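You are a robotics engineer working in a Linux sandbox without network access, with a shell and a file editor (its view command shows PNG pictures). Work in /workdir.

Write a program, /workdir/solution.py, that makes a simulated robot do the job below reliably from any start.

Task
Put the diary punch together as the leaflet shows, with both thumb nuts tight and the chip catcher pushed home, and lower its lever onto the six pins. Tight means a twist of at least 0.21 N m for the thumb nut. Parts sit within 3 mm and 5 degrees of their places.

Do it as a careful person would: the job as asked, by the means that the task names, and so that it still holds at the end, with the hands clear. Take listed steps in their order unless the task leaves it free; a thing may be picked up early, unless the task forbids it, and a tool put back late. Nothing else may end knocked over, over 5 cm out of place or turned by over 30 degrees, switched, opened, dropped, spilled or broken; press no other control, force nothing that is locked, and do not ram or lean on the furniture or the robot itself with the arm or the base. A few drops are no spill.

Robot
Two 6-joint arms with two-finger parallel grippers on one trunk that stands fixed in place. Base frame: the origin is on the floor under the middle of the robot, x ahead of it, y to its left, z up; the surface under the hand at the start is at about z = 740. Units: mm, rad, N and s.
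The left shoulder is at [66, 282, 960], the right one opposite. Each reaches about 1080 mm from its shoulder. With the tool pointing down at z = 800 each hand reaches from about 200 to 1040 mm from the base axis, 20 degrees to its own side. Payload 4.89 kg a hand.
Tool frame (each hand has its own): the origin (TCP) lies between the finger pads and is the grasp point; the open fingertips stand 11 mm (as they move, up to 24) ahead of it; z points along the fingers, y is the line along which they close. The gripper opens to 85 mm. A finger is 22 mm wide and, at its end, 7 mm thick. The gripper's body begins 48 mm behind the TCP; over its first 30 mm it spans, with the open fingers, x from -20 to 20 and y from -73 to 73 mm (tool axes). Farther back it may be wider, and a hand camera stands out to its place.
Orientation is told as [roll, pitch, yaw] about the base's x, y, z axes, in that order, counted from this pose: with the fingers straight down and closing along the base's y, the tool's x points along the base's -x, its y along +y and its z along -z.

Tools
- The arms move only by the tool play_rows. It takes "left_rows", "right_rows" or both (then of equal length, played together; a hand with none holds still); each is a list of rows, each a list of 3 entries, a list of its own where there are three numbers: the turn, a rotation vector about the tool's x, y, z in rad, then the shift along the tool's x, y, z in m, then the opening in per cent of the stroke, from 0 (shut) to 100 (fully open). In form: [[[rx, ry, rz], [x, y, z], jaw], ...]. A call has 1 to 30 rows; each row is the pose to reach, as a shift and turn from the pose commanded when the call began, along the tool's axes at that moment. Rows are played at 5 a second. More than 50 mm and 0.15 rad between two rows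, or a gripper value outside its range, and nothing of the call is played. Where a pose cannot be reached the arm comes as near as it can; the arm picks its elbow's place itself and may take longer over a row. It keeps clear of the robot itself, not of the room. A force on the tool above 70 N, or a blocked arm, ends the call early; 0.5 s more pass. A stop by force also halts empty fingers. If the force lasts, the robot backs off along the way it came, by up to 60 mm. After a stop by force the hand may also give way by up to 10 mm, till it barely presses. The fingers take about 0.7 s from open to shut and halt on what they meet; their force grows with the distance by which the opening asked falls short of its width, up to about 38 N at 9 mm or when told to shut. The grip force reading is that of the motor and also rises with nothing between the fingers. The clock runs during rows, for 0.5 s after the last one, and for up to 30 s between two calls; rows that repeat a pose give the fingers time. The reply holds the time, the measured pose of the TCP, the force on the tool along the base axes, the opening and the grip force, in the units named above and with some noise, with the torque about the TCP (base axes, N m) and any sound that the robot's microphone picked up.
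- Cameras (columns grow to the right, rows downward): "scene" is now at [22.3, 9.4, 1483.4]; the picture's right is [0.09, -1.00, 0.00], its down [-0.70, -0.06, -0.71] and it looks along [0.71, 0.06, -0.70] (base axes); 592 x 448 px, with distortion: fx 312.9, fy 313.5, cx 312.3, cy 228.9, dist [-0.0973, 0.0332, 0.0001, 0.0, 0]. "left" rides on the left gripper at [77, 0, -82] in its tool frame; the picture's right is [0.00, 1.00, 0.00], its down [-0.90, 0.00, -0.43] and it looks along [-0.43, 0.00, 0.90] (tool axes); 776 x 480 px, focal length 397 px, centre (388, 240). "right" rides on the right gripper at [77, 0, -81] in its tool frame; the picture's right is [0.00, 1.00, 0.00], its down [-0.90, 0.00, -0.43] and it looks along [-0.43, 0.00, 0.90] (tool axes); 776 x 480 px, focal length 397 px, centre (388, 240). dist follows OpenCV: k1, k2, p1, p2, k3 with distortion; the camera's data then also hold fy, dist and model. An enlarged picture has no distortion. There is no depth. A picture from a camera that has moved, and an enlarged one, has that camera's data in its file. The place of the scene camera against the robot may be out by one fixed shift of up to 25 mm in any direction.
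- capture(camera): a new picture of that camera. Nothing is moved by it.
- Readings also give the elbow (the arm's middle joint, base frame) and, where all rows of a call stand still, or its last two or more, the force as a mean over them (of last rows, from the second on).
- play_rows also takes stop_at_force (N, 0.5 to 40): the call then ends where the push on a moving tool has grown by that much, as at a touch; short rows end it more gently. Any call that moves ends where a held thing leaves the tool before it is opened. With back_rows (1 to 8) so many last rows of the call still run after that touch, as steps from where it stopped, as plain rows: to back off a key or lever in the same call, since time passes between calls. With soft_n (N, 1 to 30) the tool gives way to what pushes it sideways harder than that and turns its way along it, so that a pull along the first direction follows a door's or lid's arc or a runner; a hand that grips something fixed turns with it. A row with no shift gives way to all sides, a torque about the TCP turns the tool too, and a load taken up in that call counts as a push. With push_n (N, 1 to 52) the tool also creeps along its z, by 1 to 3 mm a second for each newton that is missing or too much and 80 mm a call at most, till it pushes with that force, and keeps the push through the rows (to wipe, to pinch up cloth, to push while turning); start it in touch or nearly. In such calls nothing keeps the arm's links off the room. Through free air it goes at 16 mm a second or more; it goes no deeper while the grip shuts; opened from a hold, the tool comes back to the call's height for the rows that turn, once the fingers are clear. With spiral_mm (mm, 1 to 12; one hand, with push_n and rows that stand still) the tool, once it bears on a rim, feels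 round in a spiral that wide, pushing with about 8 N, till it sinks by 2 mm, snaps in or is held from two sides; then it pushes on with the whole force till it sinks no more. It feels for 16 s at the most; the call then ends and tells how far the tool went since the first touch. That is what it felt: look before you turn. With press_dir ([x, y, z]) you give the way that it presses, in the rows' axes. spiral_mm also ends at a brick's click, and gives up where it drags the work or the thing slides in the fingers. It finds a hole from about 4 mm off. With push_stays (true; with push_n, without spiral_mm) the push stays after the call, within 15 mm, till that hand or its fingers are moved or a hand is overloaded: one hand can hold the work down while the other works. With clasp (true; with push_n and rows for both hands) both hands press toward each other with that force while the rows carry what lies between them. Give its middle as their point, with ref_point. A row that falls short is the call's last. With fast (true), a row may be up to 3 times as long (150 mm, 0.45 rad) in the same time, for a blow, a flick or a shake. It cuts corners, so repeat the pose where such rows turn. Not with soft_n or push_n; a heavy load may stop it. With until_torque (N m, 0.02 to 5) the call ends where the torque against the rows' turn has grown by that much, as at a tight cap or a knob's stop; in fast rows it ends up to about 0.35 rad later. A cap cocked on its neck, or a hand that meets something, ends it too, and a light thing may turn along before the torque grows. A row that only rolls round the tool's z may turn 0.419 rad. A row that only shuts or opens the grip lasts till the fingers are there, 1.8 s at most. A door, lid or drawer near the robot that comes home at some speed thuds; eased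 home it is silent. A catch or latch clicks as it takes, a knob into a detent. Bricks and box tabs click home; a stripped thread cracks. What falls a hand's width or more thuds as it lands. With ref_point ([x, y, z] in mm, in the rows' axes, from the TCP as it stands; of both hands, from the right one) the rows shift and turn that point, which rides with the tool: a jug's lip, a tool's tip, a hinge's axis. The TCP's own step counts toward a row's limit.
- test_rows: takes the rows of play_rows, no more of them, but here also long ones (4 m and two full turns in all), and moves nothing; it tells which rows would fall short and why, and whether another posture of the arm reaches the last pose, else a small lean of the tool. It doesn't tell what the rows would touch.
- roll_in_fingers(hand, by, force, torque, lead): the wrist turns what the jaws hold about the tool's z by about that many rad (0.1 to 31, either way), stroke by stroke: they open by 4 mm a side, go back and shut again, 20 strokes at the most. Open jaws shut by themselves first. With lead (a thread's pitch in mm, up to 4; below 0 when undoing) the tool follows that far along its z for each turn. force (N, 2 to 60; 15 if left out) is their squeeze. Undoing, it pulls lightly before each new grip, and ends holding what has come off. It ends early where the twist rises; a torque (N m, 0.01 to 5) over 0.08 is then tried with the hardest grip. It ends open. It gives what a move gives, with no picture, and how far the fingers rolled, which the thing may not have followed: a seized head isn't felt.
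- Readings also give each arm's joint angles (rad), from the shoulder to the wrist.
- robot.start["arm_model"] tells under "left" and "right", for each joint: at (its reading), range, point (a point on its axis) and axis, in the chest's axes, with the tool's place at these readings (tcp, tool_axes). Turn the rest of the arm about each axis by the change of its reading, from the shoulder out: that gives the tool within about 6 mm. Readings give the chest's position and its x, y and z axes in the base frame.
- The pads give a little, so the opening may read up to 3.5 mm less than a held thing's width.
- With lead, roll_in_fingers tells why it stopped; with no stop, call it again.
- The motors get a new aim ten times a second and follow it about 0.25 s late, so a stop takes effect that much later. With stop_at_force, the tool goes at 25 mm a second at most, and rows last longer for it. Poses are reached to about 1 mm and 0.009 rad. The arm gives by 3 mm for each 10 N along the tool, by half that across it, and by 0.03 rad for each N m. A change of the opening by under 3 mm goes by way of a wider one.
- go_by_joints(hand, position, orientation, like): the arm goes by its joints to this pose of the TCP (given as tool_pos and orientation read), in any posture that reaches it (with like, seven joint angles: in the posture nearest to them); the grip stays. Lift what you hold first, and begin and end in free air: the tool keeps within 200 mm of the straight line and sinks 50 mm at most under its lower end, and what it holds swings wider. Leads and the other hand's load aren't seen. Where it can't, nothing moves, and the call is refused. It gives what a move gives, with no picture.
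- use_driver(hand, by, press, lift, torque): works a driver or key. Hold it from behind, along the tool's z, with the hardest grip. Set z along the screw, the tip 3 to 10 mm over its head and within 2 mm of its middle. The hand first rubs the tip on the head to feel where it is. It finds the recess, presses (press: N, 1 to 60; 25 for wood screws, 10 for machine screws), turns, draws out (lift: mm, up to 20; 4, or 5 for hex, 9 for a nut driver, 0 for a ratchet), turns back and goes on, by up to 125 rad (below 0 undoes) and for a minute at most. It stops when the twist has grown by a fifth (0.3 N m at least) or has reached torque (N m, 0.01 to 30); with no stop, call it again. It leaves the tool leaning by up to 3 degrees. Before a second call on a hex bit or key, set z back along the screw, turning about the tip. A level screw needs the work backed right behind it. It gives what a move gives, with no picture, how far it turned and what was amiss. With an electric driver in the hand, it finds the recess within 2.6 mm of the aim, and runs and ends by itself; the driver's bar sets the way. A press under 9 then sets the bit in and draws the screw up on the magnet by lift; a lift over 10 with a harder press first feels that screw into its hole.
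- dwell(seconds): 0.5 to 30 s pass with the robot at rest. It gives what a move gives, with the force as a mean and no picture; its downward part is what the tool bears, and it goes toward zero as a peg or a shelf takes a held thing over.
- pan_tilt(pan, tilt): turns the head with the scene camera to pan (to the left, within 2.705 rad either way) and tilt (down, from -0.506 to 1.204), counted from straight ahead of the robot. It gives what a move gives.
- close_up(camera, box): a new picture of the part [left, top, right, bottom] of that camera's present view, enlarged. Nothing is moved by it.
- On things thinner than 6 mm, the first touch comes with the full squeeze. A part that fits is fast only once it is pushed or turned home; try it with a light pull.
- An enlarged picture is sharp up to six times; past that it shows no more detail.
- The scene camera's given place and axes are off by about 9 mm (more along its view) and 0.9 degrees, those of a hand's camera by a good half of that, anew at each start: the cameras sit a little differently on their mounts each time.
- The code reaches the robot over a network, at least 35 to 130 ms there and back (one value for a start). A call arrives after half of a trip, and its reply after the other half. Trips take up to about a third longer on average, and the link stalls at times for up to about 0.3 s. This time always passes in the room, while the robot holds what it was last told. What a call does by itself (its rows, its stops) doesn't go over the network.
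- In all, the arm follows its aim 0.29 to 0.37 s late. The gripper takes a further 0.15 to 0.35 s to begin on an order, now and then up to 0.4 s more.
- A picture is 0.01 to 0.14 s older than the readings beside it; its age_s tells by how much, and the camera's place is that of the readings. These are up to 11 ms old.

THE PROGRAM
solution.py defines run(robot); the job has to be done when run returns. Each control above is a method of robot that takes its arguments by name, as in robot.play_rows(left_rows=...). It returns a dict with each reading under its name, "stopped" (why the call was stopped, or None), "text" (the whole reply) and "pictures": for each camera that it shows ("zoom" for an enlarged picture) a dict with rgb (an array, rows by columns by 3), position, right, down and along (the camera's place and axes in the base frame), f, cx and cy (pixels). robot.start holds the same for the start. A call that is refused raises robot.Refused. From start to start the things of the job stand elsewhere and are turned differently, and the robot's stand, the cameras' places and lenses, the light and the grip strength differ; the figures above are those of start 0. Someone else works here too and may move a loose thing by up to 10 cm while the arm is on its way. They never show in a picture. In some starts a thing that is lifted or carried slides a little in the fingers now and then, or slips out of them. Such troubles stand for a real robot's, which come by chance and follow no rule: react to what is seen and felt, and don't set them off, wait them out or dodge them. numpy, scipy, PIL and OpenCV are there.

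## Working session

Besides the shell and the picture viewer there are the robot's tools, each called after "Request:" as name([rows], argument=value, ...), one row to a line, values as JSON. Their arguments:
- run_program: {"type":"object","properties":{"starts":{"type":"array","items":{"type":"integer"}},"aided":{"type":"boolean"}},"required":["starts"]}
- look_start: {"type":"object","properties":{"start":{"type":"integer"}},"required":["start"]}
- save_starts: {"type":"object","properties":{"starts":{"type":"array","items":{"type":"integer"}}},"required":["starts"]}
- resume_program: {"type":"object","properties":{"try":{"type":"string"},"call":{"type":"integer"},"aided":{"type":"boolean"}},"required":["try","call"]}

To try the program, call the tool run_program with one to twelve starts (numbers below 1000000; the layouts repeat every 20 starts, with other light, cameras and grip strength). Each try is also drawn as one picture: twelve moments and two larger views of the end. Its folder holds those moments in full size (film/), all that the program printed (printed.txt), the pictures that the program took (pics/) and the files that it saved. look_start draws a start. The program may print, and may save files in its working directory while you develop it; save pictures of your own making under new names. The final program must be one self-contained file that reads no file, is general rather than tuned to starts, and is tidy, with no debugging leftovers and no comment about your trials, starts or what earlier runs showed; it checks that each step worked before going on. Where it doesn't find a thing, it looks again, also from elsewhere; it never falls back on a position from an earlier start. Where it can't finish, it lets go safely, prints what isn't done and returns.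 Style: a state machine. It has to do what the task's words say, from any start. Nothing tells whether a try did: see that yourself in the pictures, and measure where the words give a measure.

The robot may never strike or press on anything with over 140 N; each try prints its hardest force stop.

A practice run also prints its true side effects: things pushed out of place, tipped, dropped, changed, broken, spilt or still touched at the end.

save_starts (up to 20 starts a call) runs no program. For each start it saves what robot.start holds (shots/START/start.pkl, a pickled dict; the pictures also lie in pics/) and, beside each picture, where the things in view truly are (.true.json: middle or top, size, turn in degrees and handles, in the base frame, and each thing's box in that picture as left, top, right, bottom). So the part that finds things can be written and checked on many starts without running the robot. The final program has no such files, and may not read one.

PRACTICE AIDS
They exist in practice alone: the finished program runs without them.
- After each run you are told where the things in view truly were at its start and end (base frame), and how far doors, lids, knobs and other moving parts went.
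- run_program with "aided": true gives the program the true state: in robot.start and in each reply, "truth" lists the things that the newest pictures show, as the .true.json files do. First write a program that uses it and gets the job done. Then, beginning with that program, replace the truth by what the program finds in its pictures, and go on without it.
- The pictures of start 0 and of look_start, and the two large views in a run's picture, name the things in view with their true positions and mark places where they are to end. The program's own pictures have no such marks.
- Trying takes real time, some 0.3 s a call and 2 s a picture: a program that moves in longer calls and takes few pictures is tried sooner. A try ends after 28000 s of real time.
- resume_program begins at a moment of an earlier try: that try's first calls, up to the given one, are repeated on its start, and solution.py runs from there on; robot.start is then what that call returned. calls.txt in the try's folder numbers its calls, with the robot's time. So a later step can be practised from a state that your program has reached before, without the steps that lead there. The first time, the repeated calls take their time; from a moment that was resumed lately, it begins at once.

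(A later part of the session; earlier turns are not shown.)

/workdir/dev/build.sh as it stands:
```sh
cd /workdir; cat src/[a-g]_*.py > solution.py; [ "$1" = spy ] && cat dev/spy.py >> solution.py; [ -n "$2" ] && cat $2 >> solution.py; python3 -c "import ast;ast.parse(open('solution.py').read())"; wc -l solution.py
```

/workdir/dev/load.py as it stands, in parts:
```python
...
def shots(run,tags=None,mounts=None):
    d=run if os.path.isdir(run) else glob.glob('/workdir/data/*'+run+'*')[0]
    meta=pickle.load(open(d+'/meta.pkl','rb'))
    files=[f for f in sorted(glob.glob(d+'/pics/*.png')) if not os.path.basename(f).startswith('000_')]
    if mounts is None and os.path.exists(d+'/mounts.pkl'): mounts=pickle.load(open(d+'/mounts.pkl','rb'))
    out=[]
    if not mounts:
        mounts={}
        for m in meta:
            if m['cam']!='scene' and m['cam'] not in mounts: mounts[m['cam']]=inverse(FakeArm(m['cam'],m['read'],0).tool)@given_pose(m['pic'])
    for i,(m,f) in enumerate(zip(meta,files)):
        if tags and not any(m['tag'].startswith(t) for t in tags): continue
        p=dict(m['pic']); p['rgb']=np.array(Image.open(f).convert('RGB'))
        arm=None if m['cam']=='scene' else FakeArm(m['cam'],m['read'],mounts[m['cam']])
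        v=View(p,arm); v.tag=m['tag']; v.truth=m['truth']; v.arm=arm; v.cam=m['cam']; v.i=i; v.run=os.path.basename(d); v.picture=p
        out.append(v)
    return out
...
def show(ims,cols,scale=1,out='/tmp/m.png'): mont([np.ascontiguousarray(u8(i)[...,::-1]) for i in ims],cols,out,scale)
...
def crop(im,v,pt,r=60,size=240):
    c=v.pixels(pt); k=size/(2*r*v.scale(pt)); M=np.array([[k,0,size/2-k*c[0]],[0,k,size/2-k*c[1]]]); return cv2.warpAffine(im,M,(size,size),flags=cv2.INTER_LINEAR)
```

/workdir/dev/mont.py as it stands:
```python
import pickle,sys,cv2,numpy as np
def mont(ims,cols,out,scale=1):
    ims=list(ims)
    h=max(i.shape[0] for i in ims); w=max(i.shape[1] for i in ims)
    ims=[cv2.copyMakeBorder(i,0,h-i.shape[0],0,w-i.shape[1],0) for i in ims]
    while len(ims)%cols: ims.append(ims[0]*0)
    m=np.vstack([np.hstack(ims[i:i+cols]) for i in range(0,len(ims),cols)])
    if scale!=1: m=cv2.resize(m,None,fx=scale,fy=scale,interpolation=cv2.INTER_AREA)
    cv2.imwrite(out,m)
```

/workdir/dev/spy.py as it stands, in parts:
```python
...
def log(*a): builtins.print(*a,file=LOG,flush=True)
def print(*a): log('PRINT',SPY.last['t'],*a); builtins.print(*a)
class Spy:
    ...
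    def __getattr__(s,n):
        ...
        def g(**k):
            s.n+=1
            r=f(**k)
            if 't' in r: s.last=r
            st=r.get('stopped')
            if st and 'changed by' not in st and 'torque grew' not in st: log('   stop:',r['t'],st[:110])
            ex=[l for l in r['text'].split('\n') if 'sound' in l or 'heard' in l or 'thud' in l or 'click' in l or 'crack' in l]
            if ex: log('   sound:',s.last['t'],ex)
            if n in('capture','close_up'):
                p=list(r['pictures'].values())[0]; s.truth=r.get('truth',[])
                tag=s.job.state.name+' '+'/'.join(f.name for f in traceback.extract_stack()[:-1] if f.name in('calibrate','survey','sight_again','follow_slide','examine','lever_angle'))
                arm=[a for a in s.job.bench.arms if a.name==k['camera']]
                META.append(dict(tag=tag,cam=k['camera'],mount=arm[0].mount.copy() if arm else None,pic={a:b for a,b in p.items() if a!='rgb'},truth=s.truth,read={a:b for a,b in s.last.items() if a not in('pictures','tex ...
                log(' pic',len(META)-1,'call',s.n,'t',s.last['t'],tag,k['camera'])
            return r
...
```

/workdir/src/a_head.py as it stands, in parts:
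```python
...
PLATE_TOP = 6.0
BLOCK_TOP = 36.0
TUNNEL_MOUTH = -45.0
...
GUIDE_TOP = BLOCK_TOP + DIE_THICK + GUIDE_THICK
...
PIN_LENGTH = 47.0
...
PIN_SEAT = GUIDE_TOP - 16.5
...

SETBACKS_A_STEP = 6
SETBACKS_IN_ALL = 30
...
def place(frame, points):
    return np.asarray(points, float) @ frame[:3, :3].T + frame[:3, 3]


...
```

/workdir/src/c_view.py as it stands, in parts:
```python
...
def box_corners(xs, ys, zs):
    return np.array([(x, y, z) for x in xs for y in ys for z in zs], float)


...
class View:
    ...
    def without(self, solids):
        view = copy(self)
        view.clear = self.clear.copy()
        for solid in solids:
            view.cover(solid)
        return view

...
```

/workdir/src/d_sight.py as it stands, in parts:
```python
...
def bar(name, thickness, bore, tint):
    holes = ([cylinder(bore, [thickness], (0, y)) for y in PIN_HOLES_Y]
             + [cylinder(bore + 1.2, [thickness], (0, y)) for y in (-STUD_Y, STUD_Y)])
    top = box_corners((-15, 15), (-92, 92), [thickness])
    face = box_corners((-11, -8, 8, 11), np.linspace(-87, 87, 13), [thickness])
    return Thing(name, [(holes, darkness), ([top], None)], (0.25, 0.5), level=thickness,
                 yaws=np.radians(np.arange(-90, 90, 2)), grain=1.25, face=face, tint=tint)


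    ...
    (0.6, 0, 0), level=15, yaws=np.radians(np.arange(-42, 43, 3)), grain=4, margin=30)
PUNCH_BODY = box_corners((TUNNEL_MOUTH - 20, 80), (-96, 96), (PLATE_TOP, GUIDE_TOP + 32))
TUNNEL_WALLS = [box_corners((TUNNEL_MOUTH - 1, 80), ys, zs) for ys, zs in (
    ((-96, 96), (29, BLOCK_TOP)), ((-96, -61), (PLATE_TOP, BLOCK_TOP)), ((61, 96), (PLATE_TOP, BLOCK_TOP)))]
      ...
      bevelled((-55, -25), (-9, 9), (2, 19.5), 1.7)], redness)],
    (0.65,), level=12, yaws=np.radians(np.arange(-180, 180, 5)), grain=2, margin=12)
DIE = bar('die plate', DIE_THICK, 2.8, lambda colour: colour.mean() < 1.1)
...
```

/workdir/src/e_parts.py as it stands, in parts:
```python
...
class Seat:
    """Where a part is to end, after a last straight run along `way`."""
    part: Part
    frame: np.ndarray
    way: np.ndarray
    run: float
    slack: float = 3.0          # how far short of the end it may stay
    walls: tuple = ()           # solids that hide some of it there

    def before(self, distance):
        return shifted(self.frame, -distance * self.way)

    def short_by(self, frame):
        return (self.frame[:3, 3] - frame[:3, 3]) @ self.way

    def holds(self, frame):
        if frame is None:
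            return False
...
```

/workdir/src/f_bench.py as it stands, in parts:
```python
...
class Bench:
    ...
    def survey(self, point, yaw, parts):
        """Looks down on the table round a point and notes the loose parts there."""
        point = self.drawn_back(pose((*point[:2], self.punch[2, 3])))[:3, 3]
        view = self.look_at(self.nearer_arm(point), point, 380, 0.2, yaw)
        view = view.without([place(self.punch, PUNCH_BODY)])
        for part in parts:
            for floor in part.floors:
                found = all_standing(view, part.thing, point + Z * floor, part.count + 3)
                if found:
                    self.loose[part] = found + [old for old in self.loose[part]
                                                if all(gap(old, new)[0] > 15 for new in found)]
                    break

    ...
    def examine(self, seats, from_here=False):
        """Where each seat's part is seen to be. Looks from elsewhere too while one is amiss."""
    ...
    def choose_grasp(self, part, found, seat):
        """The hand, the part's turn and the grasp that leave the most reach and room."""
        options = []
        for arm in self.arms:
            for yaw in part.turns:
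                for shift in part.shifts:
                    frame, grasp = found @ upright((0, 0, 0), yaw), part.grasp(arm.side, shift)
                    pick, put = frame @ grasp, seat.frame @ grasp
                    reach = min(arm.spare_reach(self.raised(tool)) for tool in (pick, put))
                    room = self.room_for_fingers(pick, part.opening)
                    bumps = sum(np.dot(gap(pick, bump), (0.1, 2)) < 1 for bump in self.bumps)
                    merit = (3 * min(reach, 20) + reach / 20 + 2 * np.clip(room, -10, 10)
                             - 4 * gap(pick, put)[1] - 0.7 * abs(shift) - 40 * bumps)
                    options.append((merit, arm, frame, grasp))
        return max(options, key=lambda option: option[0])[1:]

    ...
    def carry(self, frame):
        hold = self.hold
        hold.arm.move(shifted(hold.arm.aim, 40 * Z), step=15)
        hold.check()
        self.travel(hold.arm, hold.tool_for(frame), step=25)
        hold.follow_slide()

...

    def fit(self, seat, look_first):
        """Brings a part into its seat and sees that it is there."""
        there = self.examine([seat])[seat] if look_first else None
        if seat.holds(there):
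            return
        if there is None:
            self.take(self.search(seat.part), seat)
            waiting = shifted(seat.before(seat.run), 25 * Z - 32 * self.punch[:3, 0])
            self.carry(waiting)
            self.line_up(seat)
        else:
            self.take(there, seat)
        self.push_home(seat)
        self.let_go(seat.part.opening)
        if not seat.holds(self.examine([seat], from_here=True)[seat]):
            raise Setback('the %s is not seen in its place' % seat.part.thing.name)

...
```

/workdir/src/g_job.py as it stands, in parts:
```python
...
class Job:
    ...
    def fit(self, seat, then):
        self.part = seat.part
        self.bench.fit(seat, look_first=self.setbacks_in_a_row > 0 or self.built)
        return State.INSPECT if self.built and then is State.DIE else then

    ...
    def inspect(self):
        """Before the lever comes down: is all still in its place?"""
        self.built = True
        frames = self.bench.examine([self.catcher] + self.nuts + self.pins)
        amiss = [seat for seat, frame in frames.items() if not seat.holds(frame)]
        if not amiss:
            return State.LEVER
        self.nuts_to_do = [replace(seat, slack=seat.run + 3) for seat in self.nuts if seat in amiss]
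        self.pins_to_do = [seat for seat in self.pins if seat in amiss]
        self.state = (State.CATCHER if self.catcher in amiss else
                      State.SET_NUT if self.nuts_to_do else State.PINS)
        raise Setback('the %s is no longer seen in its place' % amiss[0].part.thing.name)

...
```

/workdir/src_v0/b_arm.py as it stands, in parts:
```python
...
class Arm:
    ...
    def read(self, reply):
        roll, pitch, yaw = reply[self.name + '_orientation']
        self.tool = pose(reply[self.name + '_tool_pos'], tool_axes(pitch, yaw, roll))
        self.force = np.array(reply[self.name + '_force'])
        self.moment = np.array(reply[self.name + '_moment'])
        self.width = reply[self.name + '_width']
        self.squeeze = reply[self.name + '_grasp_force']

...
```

```bash
cd /workdir && grep -n -B14 -A22 "slipped" runs/020_start17/log.txt | cut -c1-170 | tail -50; grep -E "stroke|twist" runs/020_start17/log.txt | cut -c1-100| head -16
```

```text
45-    see chip catcher 1 [679.3 266.1 740. ] d [-1.1  0.1 -0. ] 2.5 sup [0.99] err [ 0.3 -0.5 -0. ] tilt 0
46-   94.3 choose_grasp left yaw -0.04 room 99.0 reach 387 184
47- pic 17 call 44 t 98.4 CATCHER sight_again left
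48-    see chip catcher 1 [678.6 266.6 740.2] d [-0.8  0.5  0.2] 0.1 sup [0.91] err [-0.4 -0.   0.2] tilt 0
49- pic 18 call 47 t 102.2 CATCHER sight_again left
50-    see chip catcher 1 [679.2 266.3 739.9] d [ 0.6 -0.3 -0.4] 0.2 sup [0.77] err [ 0.2 -0.3 -0.1] tilt 0
51-   103.9 take chip catcher w 17.7 43.9
52- pic 19 call 51 t 110.9 CATCHER follow_slide left
53-    see chip catcher 1 [698.2  50.6 771.2] d [ 1.1  0.1 -0.7] 0.3 sup [0.98] err [ 0.2 -0.4 -0.8] tilt 0
54-   127.0 push_home [-0.7 -0.1  1.3] [-1.   0.6 -1. ]
55- pic 20 call 62 t 130.2 CATCHER examine left
56-    see chip catcher 1 [806.8  49.8 745.7] d [-0.3  0.2 -0.3] 0.1 sup [0.99] err [-0.2 -0.2 -0.3] tilt 0
--
142-   534.3 take pin w 12.3 43.6
143- pic 41 call 277 t 540.3 PINS follow_slide left
144-    see pin 1 [781.8  96.6 828.4] d [ 0.  -0.7 -0. ] 0.0 sup [0.64, 0.91, 0.71] err [-0.2 -1.4  0.4] tilt 1
145-   568.4 search_hole SPIRAL [815.4 100.6 844.4]
146-   568.4 push_home [-0.1 -3.8 -1.3] [4.  1.9 3.3]
147- pic 42 call 288 t 571.9 PINS examine left
148-    see pin 1 [816.   97.  789.8] d [ 0.6 -0.2  1.4] 0.0 sup [0.99, 0.8] err [1.  1.  0.8] tilt 0
149-   571.9 choose_grasp right yaw 1.57 room 2.4 reach 82 50
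150- pic 43 call 291 t 582.3 PINS sight_again right
151-    see pin 1 [ 859.8 -130.7  744.7] d [-1.   0.4  0. ] 0.0 sup [0.86, 0.85] err [-0.2 -0.7 -0.3] tilt 0
152- pic 44 call 294 t 586.2 PINS sight_again right
153-    see pin 1 [ 859.7 -130.2  744.8] d [-0.2  0.5  0.1] 0.0 sup [0.85, 0.85] err [-0.3 -0.2 -0.2] tilt 0
154-   587.9 take pin w 11.9 43.9
155-   stop: 591.7 stopped in row 8 (right hand): the held thing left the tool; the commanded pose is now the measured one
156:PRINT 591.7 Setback in "put the pins in": the part slipped out of the fingers.
157- pic 45 call 302 t 604.6 PINS examine left
158-    NOT pin 1 [815.4  77.8 790.8] d [ 0.1 -0.3  2.3] 0.0 sup [0.0, 0.43] err [  0.4 -18.2   1.8] tilt 0
159-    NOT pin 6 [815.2  77.8 791.2] d [-0.1 -0.3  2.7] 0.0 sup [0.0, 0.45] err [  0.2 -18.2   2.2] tilt 0
160- pic 46 call 304 t 607.0 PINS examine left
161-    NOT pin 1 [815.6  78.2 789.7] d [0.3 0.  1.2] 0.0 sup [0.11, 0.15] err [  0.6 -17.8   0.7] tilt 0
162-    NOT pin 6 [814.7  78.2 793.1] d [-0.6  0.1  4.6] 0.0 sup [0.13, 0.14] err [ -0.3 -17.8   4.1] tilt 0
163- pic 47 call 306 t 610.7 PINS examine left
164-    NOT pin 1 [816.8  78.4 792.4] d [1.5 0.2 3.9] 0.0 sup [0.14, 0.17] err [  1.8 -17.6   3.4] tilt 0
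165-    NOT pin 6 [813.8  77.6 807.5] d [-1.5 -0.6 19. ] 0.0 sup [0.11, 0.21] err [ -1.2 -18.4  18.5] tilt 0
166- pic 48 call 309 t 619.6 PINS survey right
167-    see pin 1 [ 810.  -170.9  745. ] d [-1.   0.4 -0. ] 0.0 sup [0.81, 0.94] err [-0.  -0.9 -0. ] tilt 0
168-    see pin 1 [ 809.8 -210.7  745. ] d [-0.3  0.4 -0. ] 0.0 sup [0.75, 1.0] err [-0.2 -0.7 -0. ] tilt 0
169-    see pin 1 [ 860.7 -168.4  745. ] d [-0.5  0.7 -0. ] 0.0 sup [0.69, 1.0] err [ 0.7  0.6 -0. ] tilt 4
170-    see pin 1 [ 860.4 -211.3  745. ] d [ 0.8 -0.2  0. ] 0.0 sup [0.94, 0.94] err [ 0.4 -1.3 -0. ] tilt 0
171-    see pin 1 [ 843.8 -110.8  745. ] d [ 0.6  0.6 -0. ] 0.0 sup [0.5, 0.62] err [-12.2  15.2 -10. ] tilt 87
172-   619.6 choose_grasp right yaw 1.57 room 17.3 reach 93 50
173- pic 49 call 311 t 625.8 PINS sight_again right
174-    NOT pin 1 [ 843.5 -107.5  745. ] d [-0.3  3.3  0. ] 0.0 sup [0.17, 0.21] err [-12.5  18.5 -10. ] tilt 87
175-PRINT 625.8 Setback in "put the pins in": the pin is no longer where it was seen.
176- pic 50 call 316 t 638.6 PINS examine left
177-    NOT pin 1 [815.4  77.8 789.8] d [ 0.1 -0.4  1.3] 0.0 sup [0.0, 0.33] err [  0.4 -18.2   0.8] tilt 0
178-    NOT pin 6 [815.4  77.8 789.8] d [ 0.1 -0.4  1.3] 0.0 sup [0.0, 0.33] err [  0.4 -18.2   0.8] tilt 0
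     stroke 25.8 5.1 [ 1.  -0.2 -1.9] -0.01 False
     stroke 27.2 10.8 [ 1.8 -5.1 -0.1] -0.01 False
     stroke 27.6 16.7 [4.6 1.2 1.5] 0.01 False
     stroke 27.6 14.9 [-0.2 -1.4  2.7] -0.03 False
     stroke 26.9 11.8 [ 0.4  0.4 -0.6] -0.02 False
     stroke 25.8 4.6 [-0.2 -2.2  2.2] 0.06 False
     stroke 26.9 11.2 [-0.2 -0.7  0.8] -0.03 False
     stroke 27.5 16.9 [-0.9 -3.6 -0.3] 0.03 False
     stroke 28.1 15.4 [-0.6 -0.8  0.4] -0.02 False
     stroke 27.7 16.9 [-1.  -0.2  4.2] 0.01 False
     stroke 26.1 9.7 [-1.5 -2.4  1.1] 0.01 False
     stroke 26.8 12.6 [1.9 3.1 0.7] 0.0 False
     stroke 28.1 18.3 [-2.  -1.   0.4] -0.08 True
   355.2 twist_nut 0.48 43.8
     stroke 27.8 15.0 [-3.1 -0.5 -0.5] 0.05 False
     stroke 27.6 15.7 [-0.1  0.3 -0.9] 0.01 False
```

```bash
cd /workdir && sed -n 29,36p runs/020_start16/calls.txt | cut -c1-200; echo; sed -n 75,80p runs/020_start16/calls.txt | cut -c1-200; echo; sed -n 294,300p runs/020_start17/calls.txt | cut -c1-200; grep -h -B4 "slipped" runs/020_start17/log.txt | head -8| cut -c1-150; grep -h -B3 -A2 SETBACK data/01*/log.txt | grep -v bump | grep -B3 -A1 -E "lost|slipped|empty" | cut -c1-220 | head -60
sed -i "s/        arm=None if m\['cam'\]=='scene' else FakeArm(m\['cam'\],m\['read'\],mounts\[m\['cam'\]\])/        arm=None if m['cam']=='scene' else FakeArm(m['cam'],m['read'],m['mount'] if 'mount' in m else mounts[m['cam']])/" dev/load.py
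cat > /tmp/a.py <<'E'
exec(open('/workdir/dev/load.py').read())
vs={v.i:v for v in shots('020_start17')}
show([vs[48].rgb,vs[49].rgb,crop(vs[48].rgb,vs[48],np.array([845,-140,765.]),60,480),vs[44].rgb],2,0.8)
print([t for t in vs[48].truth if t['name']=='punch pin' and t['tilt']>2])
E
python3 /tmp/a.py
```

```text
29 72.2 s close_up
30 73.8 s play_rows
31 75.5 s play_rows
32 81.2 s play_rows
33 82.8 s play_rows
34 84.5 s play_rows
35 87.4 s play_rows
36 87.5 s close_up

75 162.5 s play_rows
76 164.2 s play_rows
77 166.5 s play_rows
78 168.0 s play_rows
79 169.8 s play_rows
80 175.3 s play_rows

294 586.2 s close_up
295 587.9 s play_rows
296 589.6 s play_rows
297 591.7 s play_rows
298 593.4 s play_rows
299 595.0 s play_rows
300 600.3 s play_rows
 pic 12 call 29 t 69.8 CATCHER sight_again left
    see chip catcher 1 [670.8 266.1 739.9] d [ 0.3 -0.1 -0.4] 0.3 sup [0.83] err [-0.2  0.3 -0.1] tilt 0
   71.5 take chip catcher w 18.3 43.7
   stop: 75.4 stopped in row 9 (left hand): the held thing left the tool; the commanded pose is now the measured one
PRINT 75.4 Setback in "push the chip catcher home": the part slipped out of the fingers.
--
 pic 44 call 294 t 586.2 PINS sight_again right
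    see pin 1 [ 859.7 -130.2  744.8] d [-0.2  0.5  0.1] 0.0 sup [0.85, 0.85] err [-0.3 -0.2 -0.2] tilt 0
  stroke 2 202.2 [  0.1  -0.6 100.1] -1.9 6.4 [-0.5 -3.5  0.6] 0.0 False
  stroke 3 210.6 [ 0.  -0.7 99.9] -1.9 6.9 [-2.5 -2.9  1.1] 0.01 False
   stop: 218.6 stopped in row 6 (left hand): the held thing left the tool; the commanded pose is now the measured one
SETBACK 218.6 the part slipped out of the fingers [814.2 127.9 839.2]
[]
--
[]
ABORT RuntimeError() setback
--
SETBACK 60.9 empty [642.6 251.8 769.9]
[('tcher', [706.0, 332.0, 750.0], 0)]
--
--
   gripped chip catcher 63.1 in hand [-36.8  -0.2  31. ] tilt 0 w 18.2 
   stop: 65.3 stopped in row 5 (left hand): the held thing left the tool; the commanded pose is now the measured one
SETBACK 65.3 the part slipped out of the fingers [620.  286.6 809.6]
[('tcher', [661.0, 275.0, 750.0], 0)]
--
  stroke 6 417.5 [ 0.1 -0.6 97.1] -1.1 9.4 [-0.4 -0.6 -0.3] 0.04 False
  stroke 7 426.0 [ 0.  -0.7 96.7] -1.1 11.6 [-0.2 -0.3  2.7] 0.01 False
   stop: 434.9 stopped in row 9 (right hand): the held thing left the tool; the commanded pose is now the measured one
SETBACK 434.9 the part slipped out of the fingers [814.6 -27.7 836. ]
[]
--
   gripped pin guide 131.7 in hand [-0.4 -0.1 18.9] tilt 0 w 30.0 
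   carried pin guide 138.2 in hand [-0.   0.1 19.3] tilt 0 w 30.0 
pin guide [-0.8 -0.7 45.3]
SETBACK 166.4 empty [605.6 -50.7 769.3]
[]
--
  stroke 3 223.5 [-0.1 -0.4 98.4] -1.9 17.6 [ 0.3 -2.6  0.3] 0.04 False
  stroke 4 231.6 [-0.1 -0.9 98. ] -1.9 14.2 [-0.1 -2.8  2.2] 0.03 False
   stop: 240.8 stopped in row 9 (left hand): the held thing left the tool; the commanded pose is now the measured one
SETBACK 240.8 the part slipped out of the fingers [815.2 128.2 837.4]
[]
[{'name': 'punch pin', 'centre': [856.0, -126.0, 764.0], 'size': [12.0, 12.0, 47.0], 'yaw': 12.0, 'tilt': 87, 'foot_top_z': [755.0, 773.0]}, {'name': 'punch pin', 'centre': [860.0, -169.0, 769.0], 'size': [12.0, 12.0, 47.0], 'yaw': -95.0, 'tilt': 4, 'foot_top_z': [745.0, 792.0]}]
```

View /tmp/m.png

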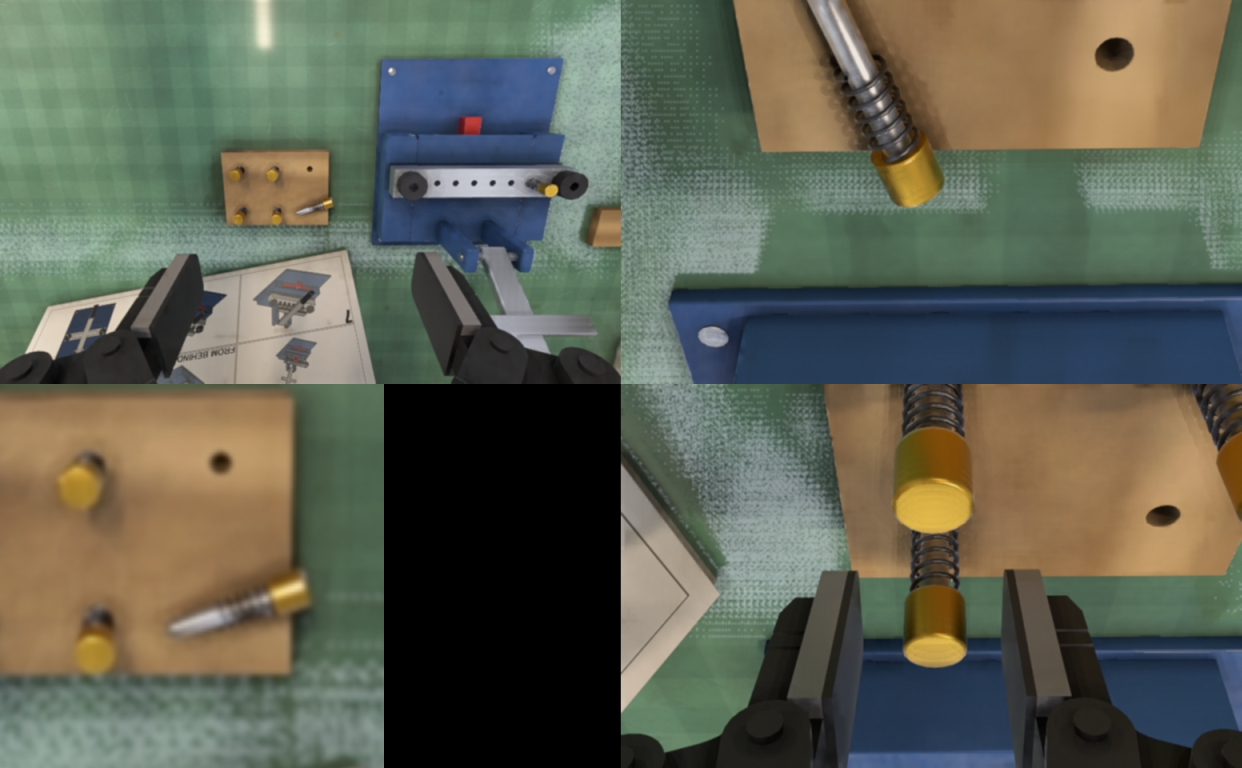

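```bash
cd /workdir && tail -1 runs/020_start16/log.txt && python3 - <<'E'
p='src/d_sight.py'; s=open(p).read()
s=s.replace("PUNCH_BODY = box_corners((TUNNEL_MOUTH - 20, 80), (-96, 96), (PLATE_TOP, GUIDE_TOP + 32))\n",
"BLOCK = box_corners((TUNNEL_MOUTH, 80), (-96, 96), (0, BLOCK_TOP))\nSTACK = box_corners((-15, 15), (-92, 92), (BLOCK_TOP, PIN_SEAT + PIN_LENGTH))\n")
s=s.replace("(0.65,), level=12","(0.55,), level=12").replace("(0.25, 0.5), level=thickness","(0.3, 0.6), level=thickness")
open(p,'w').write(s)
p='src/f_bench.py'; s=open(p).read()
s=s.replace("view.without([place(self.punch, PUNCH_BODY)])","view.without([place(self.punch, solid) for solid in (BLOCK, STACK)])")
s=s.replace('''                    merit = (3 * min(reach, 20) + reach / 20 + 2 * np.clip(room, -10, 10)
''','''                    own_side = arm.side * (found[1, 3] - self.punch[1, 3]) > 0
                    merit = (3 * min(reach, 20) + 30 * own_side + 2 * np.clip(room, -10, 10)
''')
s=s.replace('''    def fit(self, seat, look_first):
        """Brings a part into its seat and sees that it is there."""
        there = self.examine([seat])[seat] if look_first else None
''','''    def fit(self, seat):
        """Brings a part into its seat and sees that it is there."""
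        there = self.examine([seat])[seat] if seat.tried else None
''')
s=s.replace('''            self.carry(waiting)
''','''            self.carry(waiting)
            seat.tried = True
''')
open(p,'w').write(s)
p='src/e_parts.py'; s=open(p).read()
s=s.replace('''    walls: tuple = ()           # solids that hide some of it there
''','''    walls: tuple = ()           # solids that hide some of it there
    tried: bool = False         # whether a part has been brought to it yet
''')
open(p,'w').write(s)
p='src/g_job.py'; s=open(p).read()
s=s.replace("self.bench.fit(seat, look_first=self.setbacks_in_a_row > 0 or self.built)","self.bench.fit(seat)")
s=s.replace("self.nuts_to_do = [replace(seat, slack=seat.run + 3) for seat in self.nuts if seat in amiss]","self.nuts_to_do = [replace(seat, slack=seat.run + 3, tried=True) for seat in self.nuts if seat in amiss]")
open(p,'w').write(s)
p='dev/spy.py'; s=open(p).read()
s=s.replace("            r=f(**k)\n            if 't' in r: s.last=r\n","            r=f(**k); before=s.last\n            if 't' in r: s.last=r\n            if 'left the tool' in (r.get('stopped') or ''):\n                h=[x for x in('left','right') if x+'_rows' in k][0]; log('   SLIP',[f.name for f in traceback.extract_stack()[-6:-2]],before['t'],before[h+'_tool_pos'],before[h+'_width'],'->',r['t'],r[h+'_tool_pos'],r[h+'_width'],len(k[h+'_rows']))\n")
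s=s.replace("def print(*a): log('PRINT',SPY.last['t'],*a); builtins.print(*a)","def print(*a): log('PRINT',SPY.last['t'],*a)")
open(p,'w').write(s)
E
sed -i 's/^SETBACKS_A_STEP = 6/SETBACKS_A_STEP = 3/' src/a_head.py; sh dev/build.sh spy; sed -i 's/^SETBACKS_A_STEP = 3/SETBACKS_A_STEP = 6/' src/a_head.py
```

```text
calls 437 cpu 24.169901308
1326 solution.py
```

Request:
run_program(starts=[20,21,22,23,24,25,26,27,28,29,30,31], aided=true)

```text
start 20: the program ran to its end; ended at 771 s after 372 calls; force stops 0; side effects: none; picture: runs/021_start20/film.png
truly, at the start (base frame, mm): chip catcher middle [644.0, 289.0, 750.0], turned -89.0 degrees; die plate middle [890.0, 290.0, 756.0], turned -90.0 degrees; pin guide middle [807.0, 318.0, 750.0], turned -93.0 degrees; punch pin middle [810.0, -130.0, 768.0], turned -90.0 degrees; punch pin middle [810.0, -170.0, 768.0], turned -90.0 degrees; punch pin middle [810.0, -210.0, 768.0], turned -90.0 degrees; punch pin middle [860.0, -130.0, 768.0], turned -90.0 degrees; punch pin middle [860.0, -170.0, 768.0], turned -90.0 degrees; punch pin middle [860.0, -210.0, 768.0], turned -90.0 degrees; thumb nut middle [725.0, -141.0, 749.0], turned -58.0 degrees; thumb nut middle [635.0, -128.0, 749.0], turned -127.0 degrees; diary punch lever middle [940.0, 50.0, 927.0], turned to 125.0 degrees (shut 0.0, open 125.0); leaflet middle [1046.0, -256.0, 873.0], turned -97.0 degrees
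truly, at the end (base frame, mm): chip catcher middle [795.0, 49.0, 756.0], turned -90.0 degrees; die plate middle [816.0, 49.0, 780.0], turned -90.0 degrees; pin guide middle [815.0, 49.0, 795.0], turned -90.0 degrees; punch pin middle [815.0, 97.0, 812.0], turned -90.0 degrees; punch pin middle [815.0, 59.0, 812.0], turned -90.0 degrees; punch pin middle [815.0, 21.0, 812.0], turned -90.0 degrees; punch pin middle [815.0, 78.0, 812.0], turned -88.0 degrees; punch pin middle [815.0, 40.0, 812.0], turned -90.0 degrees; punch pin middle [815.0, 1.0, 812.0], turned -84.0 degrees; thumb nut middle [815.0, -28.0, 814.0], turned -92.0 degrees; thumb nut middle [815.0, 128.0, 814.0], turned -159.0 degrees
truly, parts that move: diary punch lever turns from 0 (shut) to 125 (open) degrees: 125 at the start, -0 to 125 on the way, -0 at the end

start 21: the program ran to its end; ended at 787 s after 371 calls; force stops 0; side effects: none; picture: runs/021_start21/film.png
truly, at the start (base frame, mm): chip catcher middle [699.0, 257.0, 750.0], turned -73.0 degrees; die plate middle [890.0, 290.0, 756.0], turned -90.0 degrees; pin guide middle [810.0, 327.0, 750.0], turned -85.0 degrees; punch pin middle [810.0, -130.0, 768.0], turned -90.0 degrees; punch pin middle [810.0, -170.0, 768.0], turned -90.0 degrees; punch pin middle [810.0, -210.0, 768.0], turned -90.0 degrees; punch pin middle [860.0, -130.0, 768.0], turned -90.0 degrees; punch pin middle [860.0, -170.0, 768.0], turned -90.0 degrees; punch pin middle [860.0, -210.0, 768.0], turned -90.0 degrees; thumb nut middle [654.0, -43.0, 749.0], turned -72.0 degrees; thumb nut middle [711.0, -109.0, 749.0], turned -125.0 degrees
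truly, at the end (base frame, mm): chip catcher middle [796.0, 49.0, 756.0], turned -90.0 degrees; die plate middle [815.0, 50.0, 780.0], turned -90.0 degrees; pin guide middle [816.0, 49.0, 795.0], turned -90.0 degrees; punch pin middle [816.0, 97.0, 812.0], turned -85.0 degrees; punch pin middle [816.0, 58.0, 812.0], turned -90.0 degrees; punch pin middle [816.0, 20.0, 812.0], turned -83.0 degrees; punch pin middle [815.0, 77.0, 812.0], turned -90.0 degrees; punch pin middle [816.0, 39.0, 812.0], turned -84.0 degrees; punch pin middle [815.0, 2.0, 812.0], turned -90.0 degrees; thumb nut middle [815.0, -28.0, 814.0], turned -102.0 degrees; thumb nut middle [815.0, 128.0, 814.0], turned -155.0 degrees
truly, parts that move: diary punch lever turns from 0 (shut) to 125 (open) degrees: 125 at the start, -0 to 125 on the way, -0 at the end

start 22: the program ran to its end; ended at 716 s after 365 calls; force stops 0; side effects: none; picture: runs/021_start22/film.png
truly, at the start (base frame, mm): chip catcher middle [705.0, 292.0, 750.0], turned -61.0 degrees; die plate middle [890.0, 290.0, 756.0], turned -90.0 degrees; pin guide middle [817.0, 294.0, 750.0], turned -87.0 degrees; punch pin middle [810.0, -130.0, 768.0], turned -90.0 degrees; punch pin middle [810.0, -170.0, 768.0], turned -90.0 degrees; punch pin middle [810.0, -210.0, 768.0], turned -90.0 degrees; punch pin middle [860.0, -130.0, 768.0], turned -90.0 degrees; punch pin middle [860.0, -170.0, 768.0], turned -90.0 degrees; punch pin middle [860.0, -210.0, 768.0], turned -90.0 degrees; thumb nut middle [732.0, -145.0, 749.0], turned -80.0 degrees; thumb nut middle [791.0, -255.0, 749.0], turned -90.0 degrees; diary punch lever middle [940.0, 50.0, 927.0], turned to 125.0 degrees (shut 0.0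, open 125.0)
truly, at the end (base frame, mm): chip catcher middle [796.0, 49.0, 756.0], turned -90.0 degrees; die plate middle [815.0, 50.0, 780.0], turned -90.0 degrees; pin guide middle [815.0, 49.0, 795.0], turned -90.0 degrees; punch pin middle [815.0, 97.0, 812.0], turned -90.0 degrees; punch pin middle [815.0, 58.0, 812.0], turned -90.0 degrees; punch pin middle [815.0, 21.0, 812.0], turned -90.0 degrees; punch pin middle [815.0, 78.0, 812.0], turned -90.0 degrees; punch pin middle [816.0, 40.0, 812.0], turned -90.0 degrees; punch pin middle [815.0, 2.0, 812.0], turned -90.0 degrees; thumb nut middle [815.0, -28.0, 814.0], turned -109.0 degrees; thumb nut middle [815.0, 128.0, 814.0], turned -160.0 degrees
truly, parts that move: diary punch lever turns from 0 (shut) to 125 (open) degrees: 125 at the start, -0 to 125 on the way, -0 at the end

start 23: the program ran to its end; ended at 837 s after 408 calls; force stops 0; side effects: none; picture: runs/021_start23/film.png
truly, at the start (base frame, mm): chip catcher middle [638.0, 232.0, 750.0], turned -98.0 degrees; die plate middle [888.0, 285.0, 756.0], turned -92.0 degrees; pin guide middle [803.0, 333.0, 750.0], turned -103.0 degrees; punch pin middle [810.0, -130.0, 768.0], turned -90.0 degrees; punch pin middle [810.0, -170.0, 768.0], turned -90.0 degrees; punch pin middle [810.0, -210.0, 768.0], turned -90.0 degrees; punch pin middle [860.0, -130.0, 768.0], turned -90.0 degrees; punch pin middle [860.0, -170.0, 768.0], turned -90.0 degrees; punch pin middle [860.0, -210.0, 768.0], turned -90.0 degrees; thumb nut middle [664.0, -128.0, 749.0], turned -91.0 degrees; thumb nut middle [788.0, -261.0, 749.0], turned -58.0 degrees; diary punch lever middle [940.0, 50.0, 927.0], turned to 125.0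 degrees (shut 0.0, open 125.0)
truly, at the end (base frame, mm): chip catcher middle [796.0, 50.0, 756.0], turned -90.0 degrees; die plate middle [815.0, 49.0, 780.0], turned -90.0 degrees; pin guide middle [814.0, 49.0, 795.0], turned -90.0 degrees; punch pin middle [814.0, 96.0, 812.0], turned -83.0 degrees; punch pin middle [814.0, 59.0, 812.0], turned -90.0 degrees; punch pin middle [814.0, 39.0, 812.0], turned -80.0 degrees; punch pin middle [815.0, 77.0, 812.0], turned -90.0 degrees; punch pin middle [863.0, -73.0, 745.0], turned -149.0 degrees; punch pin middle [815.0, 21.0, 812.0], turned -90.0 degrees; thumb nut middle [815.0, -28.0, 814.0], turned -107.0 degrees; thumb nut middle [815.0, 128.0, 814.0], turned -109.0 degrees
truly, parts that move: diary punch lever turns from 0 (shut) to 125 (open) degrees: 125 at the start, 125 to 125 on the way, 125 at the end

start 24: the program ran to its end; ended at 773 s after 374 calls; force stops 0; side effects: none; picture: runs/021_start24/film.png
truly, at the start (base frame, mm): chip catcher middle [677.0, 234.0, 750.0], turned -93.0 degrees; die plate middle [890.0, 290.0, 756.0], turned -90.0 degrees; pin guide middle [817.0, 302.0, 750.0], turned -78.0 degrees; punch pin middle [810.0, -130.0, 768.0], turned -90.0 degrees; punch pin middle [810.0, -170.0, 768.0], turned -90.0 degrees; punch pin middle [810.0, -210.0, 768.0], turned -90.0 degrees; punch pin middle [860.0, -130.0, 768.0], turned -90.0 degrees; punch pin middle [860.0, -170.0, 768.0], turned -90.0 degrees; punch pin middle [860.0, -210.0, 768.0], turned -90.0 degrees; thumb nut middle [622.0, -110.0, 749.0], turned -83.0 degrees; thumb nut middle [662.0, -170.0, 749.0], turned -123.0 degrees; diary punch lever middle [940.0, 50.0, 927.0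], turned to 125.0 degrees (shut 0.0, open 125.0)
truly, at the end (base frame, mm): chip catcher middle [796.0, 50.0, 756.0], turned -90.0 degrees; die plate middle [814.0, 50.0, 780.0], turned -90.0 degrees; pin guide middle [816.0, 49.0, 795.0], turned -90.0 degrees; punch pin middle [815.0, 96.0, 812.0], turned -78.0 degrees; punch pin middle [816.0, 59.0, 812.0], turned -90.0 degrees; punch pin middle [816.0, 21.0, 812.0], turned -87.0 degrees; punch pin middle [816.0, 78.0, 812.0], turned -90.0 degrees; punch pin middle [815.0, 39.0, 812.0], turned -89.0 degrees; punch pin middle [816.0, 2.0, 812.0], turned -90.0 degrees; thumb nut middle [815.0, -28.0, 814.0], turned -108.0 degrees; thumb nut middle [815.0, 128.0, 814.0], turned -157.0 degrees
truly, parts that move: diary punch lever turns from 0 (shut) to 125 (open) degrees: 125 at the start, -0 to 125 on the way, -0 at the end

start 25: the program ran to its end; ended at 797 s after 398 calls; force stops 0; side effects: none; picture: runs/021_start25/film.png
truly, at the start (base frame, mm): chip catcher middle [677.0, 245.0, 750.0], turned -86.0 degrees; die plate middle [890.0, 290.0, 756.0], turned -90.0 degrees; pin guide middle [808.0, 337.0, 750.0], turned -86.0 degrees; punch pin middle [810.0, -130.0, 768.0], turned -90.0 degrees; punch pin middle [810.0, -170.0, 768.0], turned -90.0 degrees; punch pin middle [810.0, -210.0, 768.0], turned -90.0 degrees; punch pin middle [860.0, -130.0, 768.0], turned -90.0 degrees; punch pin middle [860.0, -170.0, 768.0], turned -90.0 degrees; punch pin middle [860.0, -210.0, 768.0], turned -90.0 degrees; thumb nut middle [644.0, -25.0, 749.0], turned -123.0 degrees; thumb nut middle [646.0, -184.0, 749.0], turned -97.0 degrees; diary punch lever middle [940.0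, 50.0, 927.0], turned to 125.0 degrees (shut 0.0, open 125.0)
truly, at the end (base frame, mm): chip catcher middle [796.0, 50.0, 756.0], turned -90.0 degrees; die plate middle [815.0, 50.0, 780.0], turned -90.0 degrees; pin guide middle [815.0, 50.0, 795.0], turned -90.0 degrees; punch pin middle [815.0, 97.0, 812.0], turned -80.0 degrees; punch pin middle [815.0, 59.0, 812.0], turned -90.0 degrees; punch pin middle [815.0, 21.0, 812.0], turned -91.0 degrees; punch pin middle [816.0, 78.0, 812.0], turned -90.0 degrees; punch pin middle [815.0, 40.0, 812.0], turned -91.0 degrees; punch pin middle [816.0, 2.0, 812.0], turned -90.0 degrees; thumb nut middle [815.0, -28.0, 814.0], turned -158.0 degrees; thumb nut middle [815.0, 128.0, 814.0], turned -127.0 degrees
truly, parts that move: diary punch lever turns from 0 (shut) to 125 (open) degrees: 125 at the start, -0 to 125 on the way, -0 at the end

start 26: the program ran to its end; ended at 771 s after 386 calls; force stops 0; side effects: none; picture: runs/021_start26/film.png
truly, at the start (base frame, mm): chip catcher middle [649.0, 267.0, 750.0], turned -110.0 degrees; die plate middle [890.0, 290.0, 756.0], turned -90.0 degrees; pin guide middle [788.0, 288.0, 750.0], turned -97.0 degrees; punch pin middle [810.0, -130.0, 768.0], turned -90.0 degrees; punch pin middle [810.0, -170.0, 768.0], turned -90.0 degrees; punch pin middle [810.0, -210.0, 768.0], turned -90.0 degrees; punch pin middle [860.0, -130.0, 768.0], turned -90.0 degrees; punch pin middle [860.0, -170.0, 768.0], turned -90.0 degrees; punch pin middle [860.0, -210.0, 768.0], turned -90.0 degrees; thumb nut middle [643.0, -83.0, 749.0], turned -129.0 degrees; thumb nut middle [613.0, -175.0, 749.0], turned -60.0 degrees; diary punch lever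 middle [940.0, 50.0, 927.0], turned to 125.0 degrees (shut 0.0, open 125.0)
truly, at the end (base frame, mm): chip catcher middle [796.0, 50.0, 756.0], turned -90.0 degrees; die plate middle [815.0, 49.0, 780.0], turned -90.0 degrees; pin guide middle [815.0, 49.0, 795.0], turned -90.0 degrees; punch pin middle [835.0, -212.0, 765.0], turned 147.0 degrees; punch pin middle [888.0, -170.0, 746.0], turned -168.0 degrees; thumb nut middle [815.0, -28.0, 814.0], turned -158.0 degrees; thumb nut middle [815.0, 128.0, 814.0], turned -88.0 degrees
truly, parts that move: diary punch lever turns from 0 (shut) to 125 (open) degrees: 125 at the start, 125 to 125 on the way, 125 at the end

start 27: the program ran to its end; ended at 774 s after 379 calls; force stops 0; side effects: none; picture: runs/021_start27/film.png
truly, at the start (base frame, mm): chip catcher middle [685.0, 265.0, 750.0], turned -97.0 degrees; die plate middle [889.0, 293.0, 756.0], turned -89.0 degrees; pin guide middle [805.0, 272.0, 750.0], turned -71.0 degrees; punch pin middle [810.0, -130.0, 768.0], turned -90.0 degrees; punch pin middle [810.0, -170.0, 768.0], turned -90.0 degrees; punch pin middle [810.0, -210.0, 768.0], turned -90.0 degrees; punch pin middle [860.0, -130.0, 768.0], turned -90.0 degrees; punch pin middle [860.0, -170.0, 768.0], turned -90.0 degrees; punch pin middle [860.0, -210.0, 768.0], turned -90.0 degrees; thumb nut middle [670.0, -145.0, 749.0], turned -68.0 degrees; thumb nut middle [702.0, -218.0, 749.0], turned -102.0 degrees; diary punch lever middle [940.0, 50.0, 927.0], turned to 125.0 degrees (shut 0.0, open 125.0)
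truly, at the end (base frame, mm): chip catcher middle [796.0, 49.0, 756.0], turned -90.0 degrees; die plate middle [815.0, 49.0, 780.0], turned -90.0 degrees; pin guide middle [816.0, 49.0, 795.0], turned -90.0 degrees; punch pin middle [815.0, 97.0, 812.0], turned -90.0 degrees; punch pin middle [815.0, 58.0, 812.0], turned -90.0 degrees; punch pin middle [815.0, 20.0, 812.0], turned -90.0 degrees; punch pin middle [816.0, 77.0, 812.0], turned -90.0 degrees; punch pin middle [815.0, 40.0, 812.0], turned -90.0 degrees; punch pin middle [816.0, 2.0, 812.0], turned -90.0 degrees; thumb nut middle [815.0, -28.0, 814.0], turned -96.0 degrees; thumb nut middle [815.0, 128.0, 814.0], turned -136.0 degrees
truly, parts that move: diary punch lever turns from 0 (shut) to 125 (open) degrees: 125 at the start, -0 to 125 on the way, -0 at the end

start 28: the program ran to its end; ended at 826 s after 385 calls; force stops 0; side effects: none; picture: runs/021_start28/film.png
truly, at the start (base frame, mm): chip catcher middle [693.0, 308.0, 750.0], turned -106.0 degrees; die plate middle [890.0, 290.0, 756.0], turned -90.0 degrees; pin guide middle [803.0, 306.0, 750.0], turned -100.0 degrees; punch pin middle [810.0, -130.0, 768.0], turned -90.0 degrees; punch pin middle [810.0, -170.0, 768.0], turned -90.0 degrees; punch pin middle [810.0, -210.0, 768.0], turned -90.0 degrees; punch pin middle [860.0, -130.0, 768.0], turned -90.0 degrees; punch pin middle [860.0, -170.0, 768.0], turned -90.0 degrees; punch pin middle [860.0, -210.0, 768.0], turned -90.0 degrees; thumb nut middle [606.0, -51.0, 749.0], turned -111.0 degrees; thumb nut middle [714.0, -186.0, 749.0], turned -58.0 degrees
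truly, at the end (base frame, mm): chip catcher middle [795.0, 50.0, 756.0], turned -90.0 degrees; die plate middle [814.0, 50.0, 780.0], turned -90.0 degrees; pin guide middle [815.0, 50.0, 795.0], turned -90.0 degrees; punch pin middle [815.0, 97.0, 812.0], turned -83.0 degrees; punch pin middle [815.0, 60.0, 812.0], turned -90.0 degrees; punch pin middle [815.0, 21.0, 812.0], turned -84.0 degrees; punch pin middle [815.0, 78.0, 812.0], turned -90.0 degrees; punch pin middle [815.0, 40.0, 812.0], turned -84.0 degrees; punch pin middle [814.0, 2.0, 812.0], turned -83.0 degrees; thumb nut middle [815.0, -28.0, 814.0], turned -138.0 degrees; thumb nut middle [815.0, 128.0, 814.0], turned -83.0 degrees
truly, parts that move: diary punch lever turns from 0 (shut) to 125 (open) degrees: 125 at the start, -0 to 125 on the way, -0 at the end

start 29: the program ran to its end; ended at 794 s after 393 calls; force stops 0; side effects: none; picture: runs/021_start29/film.png
truly, at the start (base frame, mm): chip catcher middle [699.0, 251.0, 750.0], turned -86.0 degrees; die plate middle [890.0, 290.0, 756.0], turned -90.0 degrees; pin guide middle [815.0, 317.0, 750.0], turned -97.0 degrees; punch pin middle [810.0, -130.0, 768.0], turned -90.0 degrees; punch pin middle [810.0, -170.0, 768.0], turned -90.0 degrees; punch pin middle [810.0, -210.0, 768.0], turned -90.0 degrees; punch pin middle [860.0, -130.0, 768.0], turned -90.0 degrees; punch pin middle [860.0, -170.0, 768.0], turned -90.0 degrees; punch pin middle [860.0, -210.0, 768.0], turned -90.0 degrees; thumb nut middle [634.0, -5.0, 749.0], turned -83.0 degrees; thumb nut middle [739.0, -261.0, 749.0], turned -59.0 degrees; diary punch lever middle [940.0, 50.0, 927.0], turned to 125.0 degrees (shut 0.0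, open 125.0)
truly, at the end (base frame, mm): chip catcher middle [796.0, 50.0, 756.0], turned -90.0 degrees; die plate middle [816.0, 51.0, 780.0], turned -90.0 degrees; pin guide middle [814.0, 49.0, 795.0], turned -90.0 degrees; punch pin middle [815.0, 96.0, 812.0], turned -90.0 degrees; punch pin middle [814.0, 59.0, 812.0], turned -90.0 degrees; punch pin middle [814.0, 21.0, 812.0], turned -90.0 degrees; punch pin middle [815.0, 78.0, 812.0], turned -91.0 degrees; punch pin middle [814.0, 40.0, 812.0], turned -90.0 degrees; punch pin middle [814.0, 2.0, 812.0], turned -90.0 degrees; thumb nut middle [815.0, -28.0, 814.0], turned -171.0 degrees; thumb nut middle [815.0, 128.0, 814.0], turned -88.0 degrees
truly, parts that move: diary punch lever turns from 0 (shut) to 125 (open) degrees: 125 at the start, -0 to 125 on the way, -0 at the end

start 30: the program ran to its end; ended at 716 s after 375 calls; force stops 0; side effects: none; picture: runs/021_start30/film.png
truly, at the start (base frame, mm): chip catcher middle [676.0, 263.0, 750.0], turned -111.0 degrees; die plate middle [890.0, 290.0, 756.0], turned -90.0 degrees; pin guide middle [829.0, 329.0, 750.0], turned -89.0 degrees; punch pin middle [810.0, -130.0, 768.0], turned -90.0 degrees; punch pin middle [810.0, -170.0, 768.0], turned -90.0 degrees; punch pin middle [810.0, -210.0, 768.0], turned -90.0 degrees; punch pin middle [860.0, -130.0, 768.0], turned -90.0 degrees; punch pin middle [860.0, -170.0, 768.0], turned -90.0 degrees; punch pin middle [860.0, -210.0, 768.0], turned -90.0 degrees; thumb nut middle [672.0, -106.0, 749.0], turned -85.0 degrees; thumb nut middle [744.0, -232.0, 749.0], turned -86.0 degrees
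truly, at the end (base frame, mm): chip catcher middle [796.0, 49.0, 756.0], turned -90.0 degrees; die plate middle [815.0, 49.0, 780.0], turned -90.0 degrees; pin guide middle [815.0, 50.0, 795.0], turned -90.0 degrees; punch pin middle [815.0, 97.0, 812.0], turned -90.0 degrees; punch pin middle [815.0, 59.0, 812.0], turned -90.0 degrees; punch pin middle [815.0, 21.0, 812.0], turned -90.0 degrees; punch pin middle [815.0, 78.0, 812.0], turned -90.0 degrees; punch pin middle [816.0, 40.0, 812.0], turned -90.0 degrees; punch pin middle [816.0, 2.0, 812.0], turned -88.0 degrees; thumb nut middle [815.0, -28.0, 814.0], turned -112.0 degrees; thumb nut middle [815.0, 128.0, 814.0], turned -112.0 degrees
truly, parts that move: diary punch lever turns from 0 (shut) to 125 (open) degrees: 125 at the start, -0 to 125 on the way, -0 at the end

start 31: the program ran to its end; ended at 734 s after 363 calls; force stops 0; side effects: none; picture: runs/021_start31/film.png
truly, at the start (base frame, mm): chip catcher middle [677.0, 279.0, 750.0], turned -107.0 degrees; die plate middle [890.0, 290.0, 756.0], turned -90.0 degrees; pin guide middle [791.0, 279.0, 750.0], turned -102.0 degrees; punch pin middle [810.0, -130.0, 768.0], turned -90.0 degrees; punch pin middle [810.0, -170.0, 768.0], turned -90.0 degrees; punch pin middle [810.0, -210.0, 768.0], turned -90.0 degrees; punch pin middle [860.0, -130.0, 768.0], turned -90.0 degrees; punch pin middle [860.0, -170.0, 768.0], turned -90.0 degrees; punch pin middle [860.0, -210.0, 768.0], turned -90.0 degrees; thumb nut middle [764.0, -197.0, 749.0], turned -119.0 degrees; thumb nut middle [711.0, -225.0, 749.0], turned -103.0 degrees; diary punch lever middle [940.0, 50.0, 927.0], turned to 125.0 degrees (shut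 0.0, open 125.0)
truly, at the end (base frame, mm): chip catcher middle [796.0, 49.0, 756.0], turned -90.0 degrees; die plate middle [815.0, 50.0, 780.0], turned -90.0 degrees; pin guide middle [815.0, 49.0, 795.0], turned -90.0 degrees; punch pin middle [815.0, 97.0, 812.0], turned -83.0 degrees; punch pin middle [815.0, 58.0, 812.0], turned -89.0 degrees; punch pin middle [815.0, 21.0, 812.0], turned -90.0 degrees; punch pin middle [815.0, 78.0, 812.0], turned -90.0 degrees; punch pin middle [815.0, 40.0, 812.0], turned -90.0 degrees; punch pin middle [815.0, 2.0, 812.0], turned -90.0 degrees; thumb nut middle [815.0, -28.0, 814.0], turned -120.0 degrees; thumb nut middle [815.0, 128.0, 814.0], turned -138.0 degrees
truly, parts that move: diary punch lever turns from 0 (shut) to 125 (open) degrees: 125 at the start, -0 to 125 on the way, -0 at the end
```

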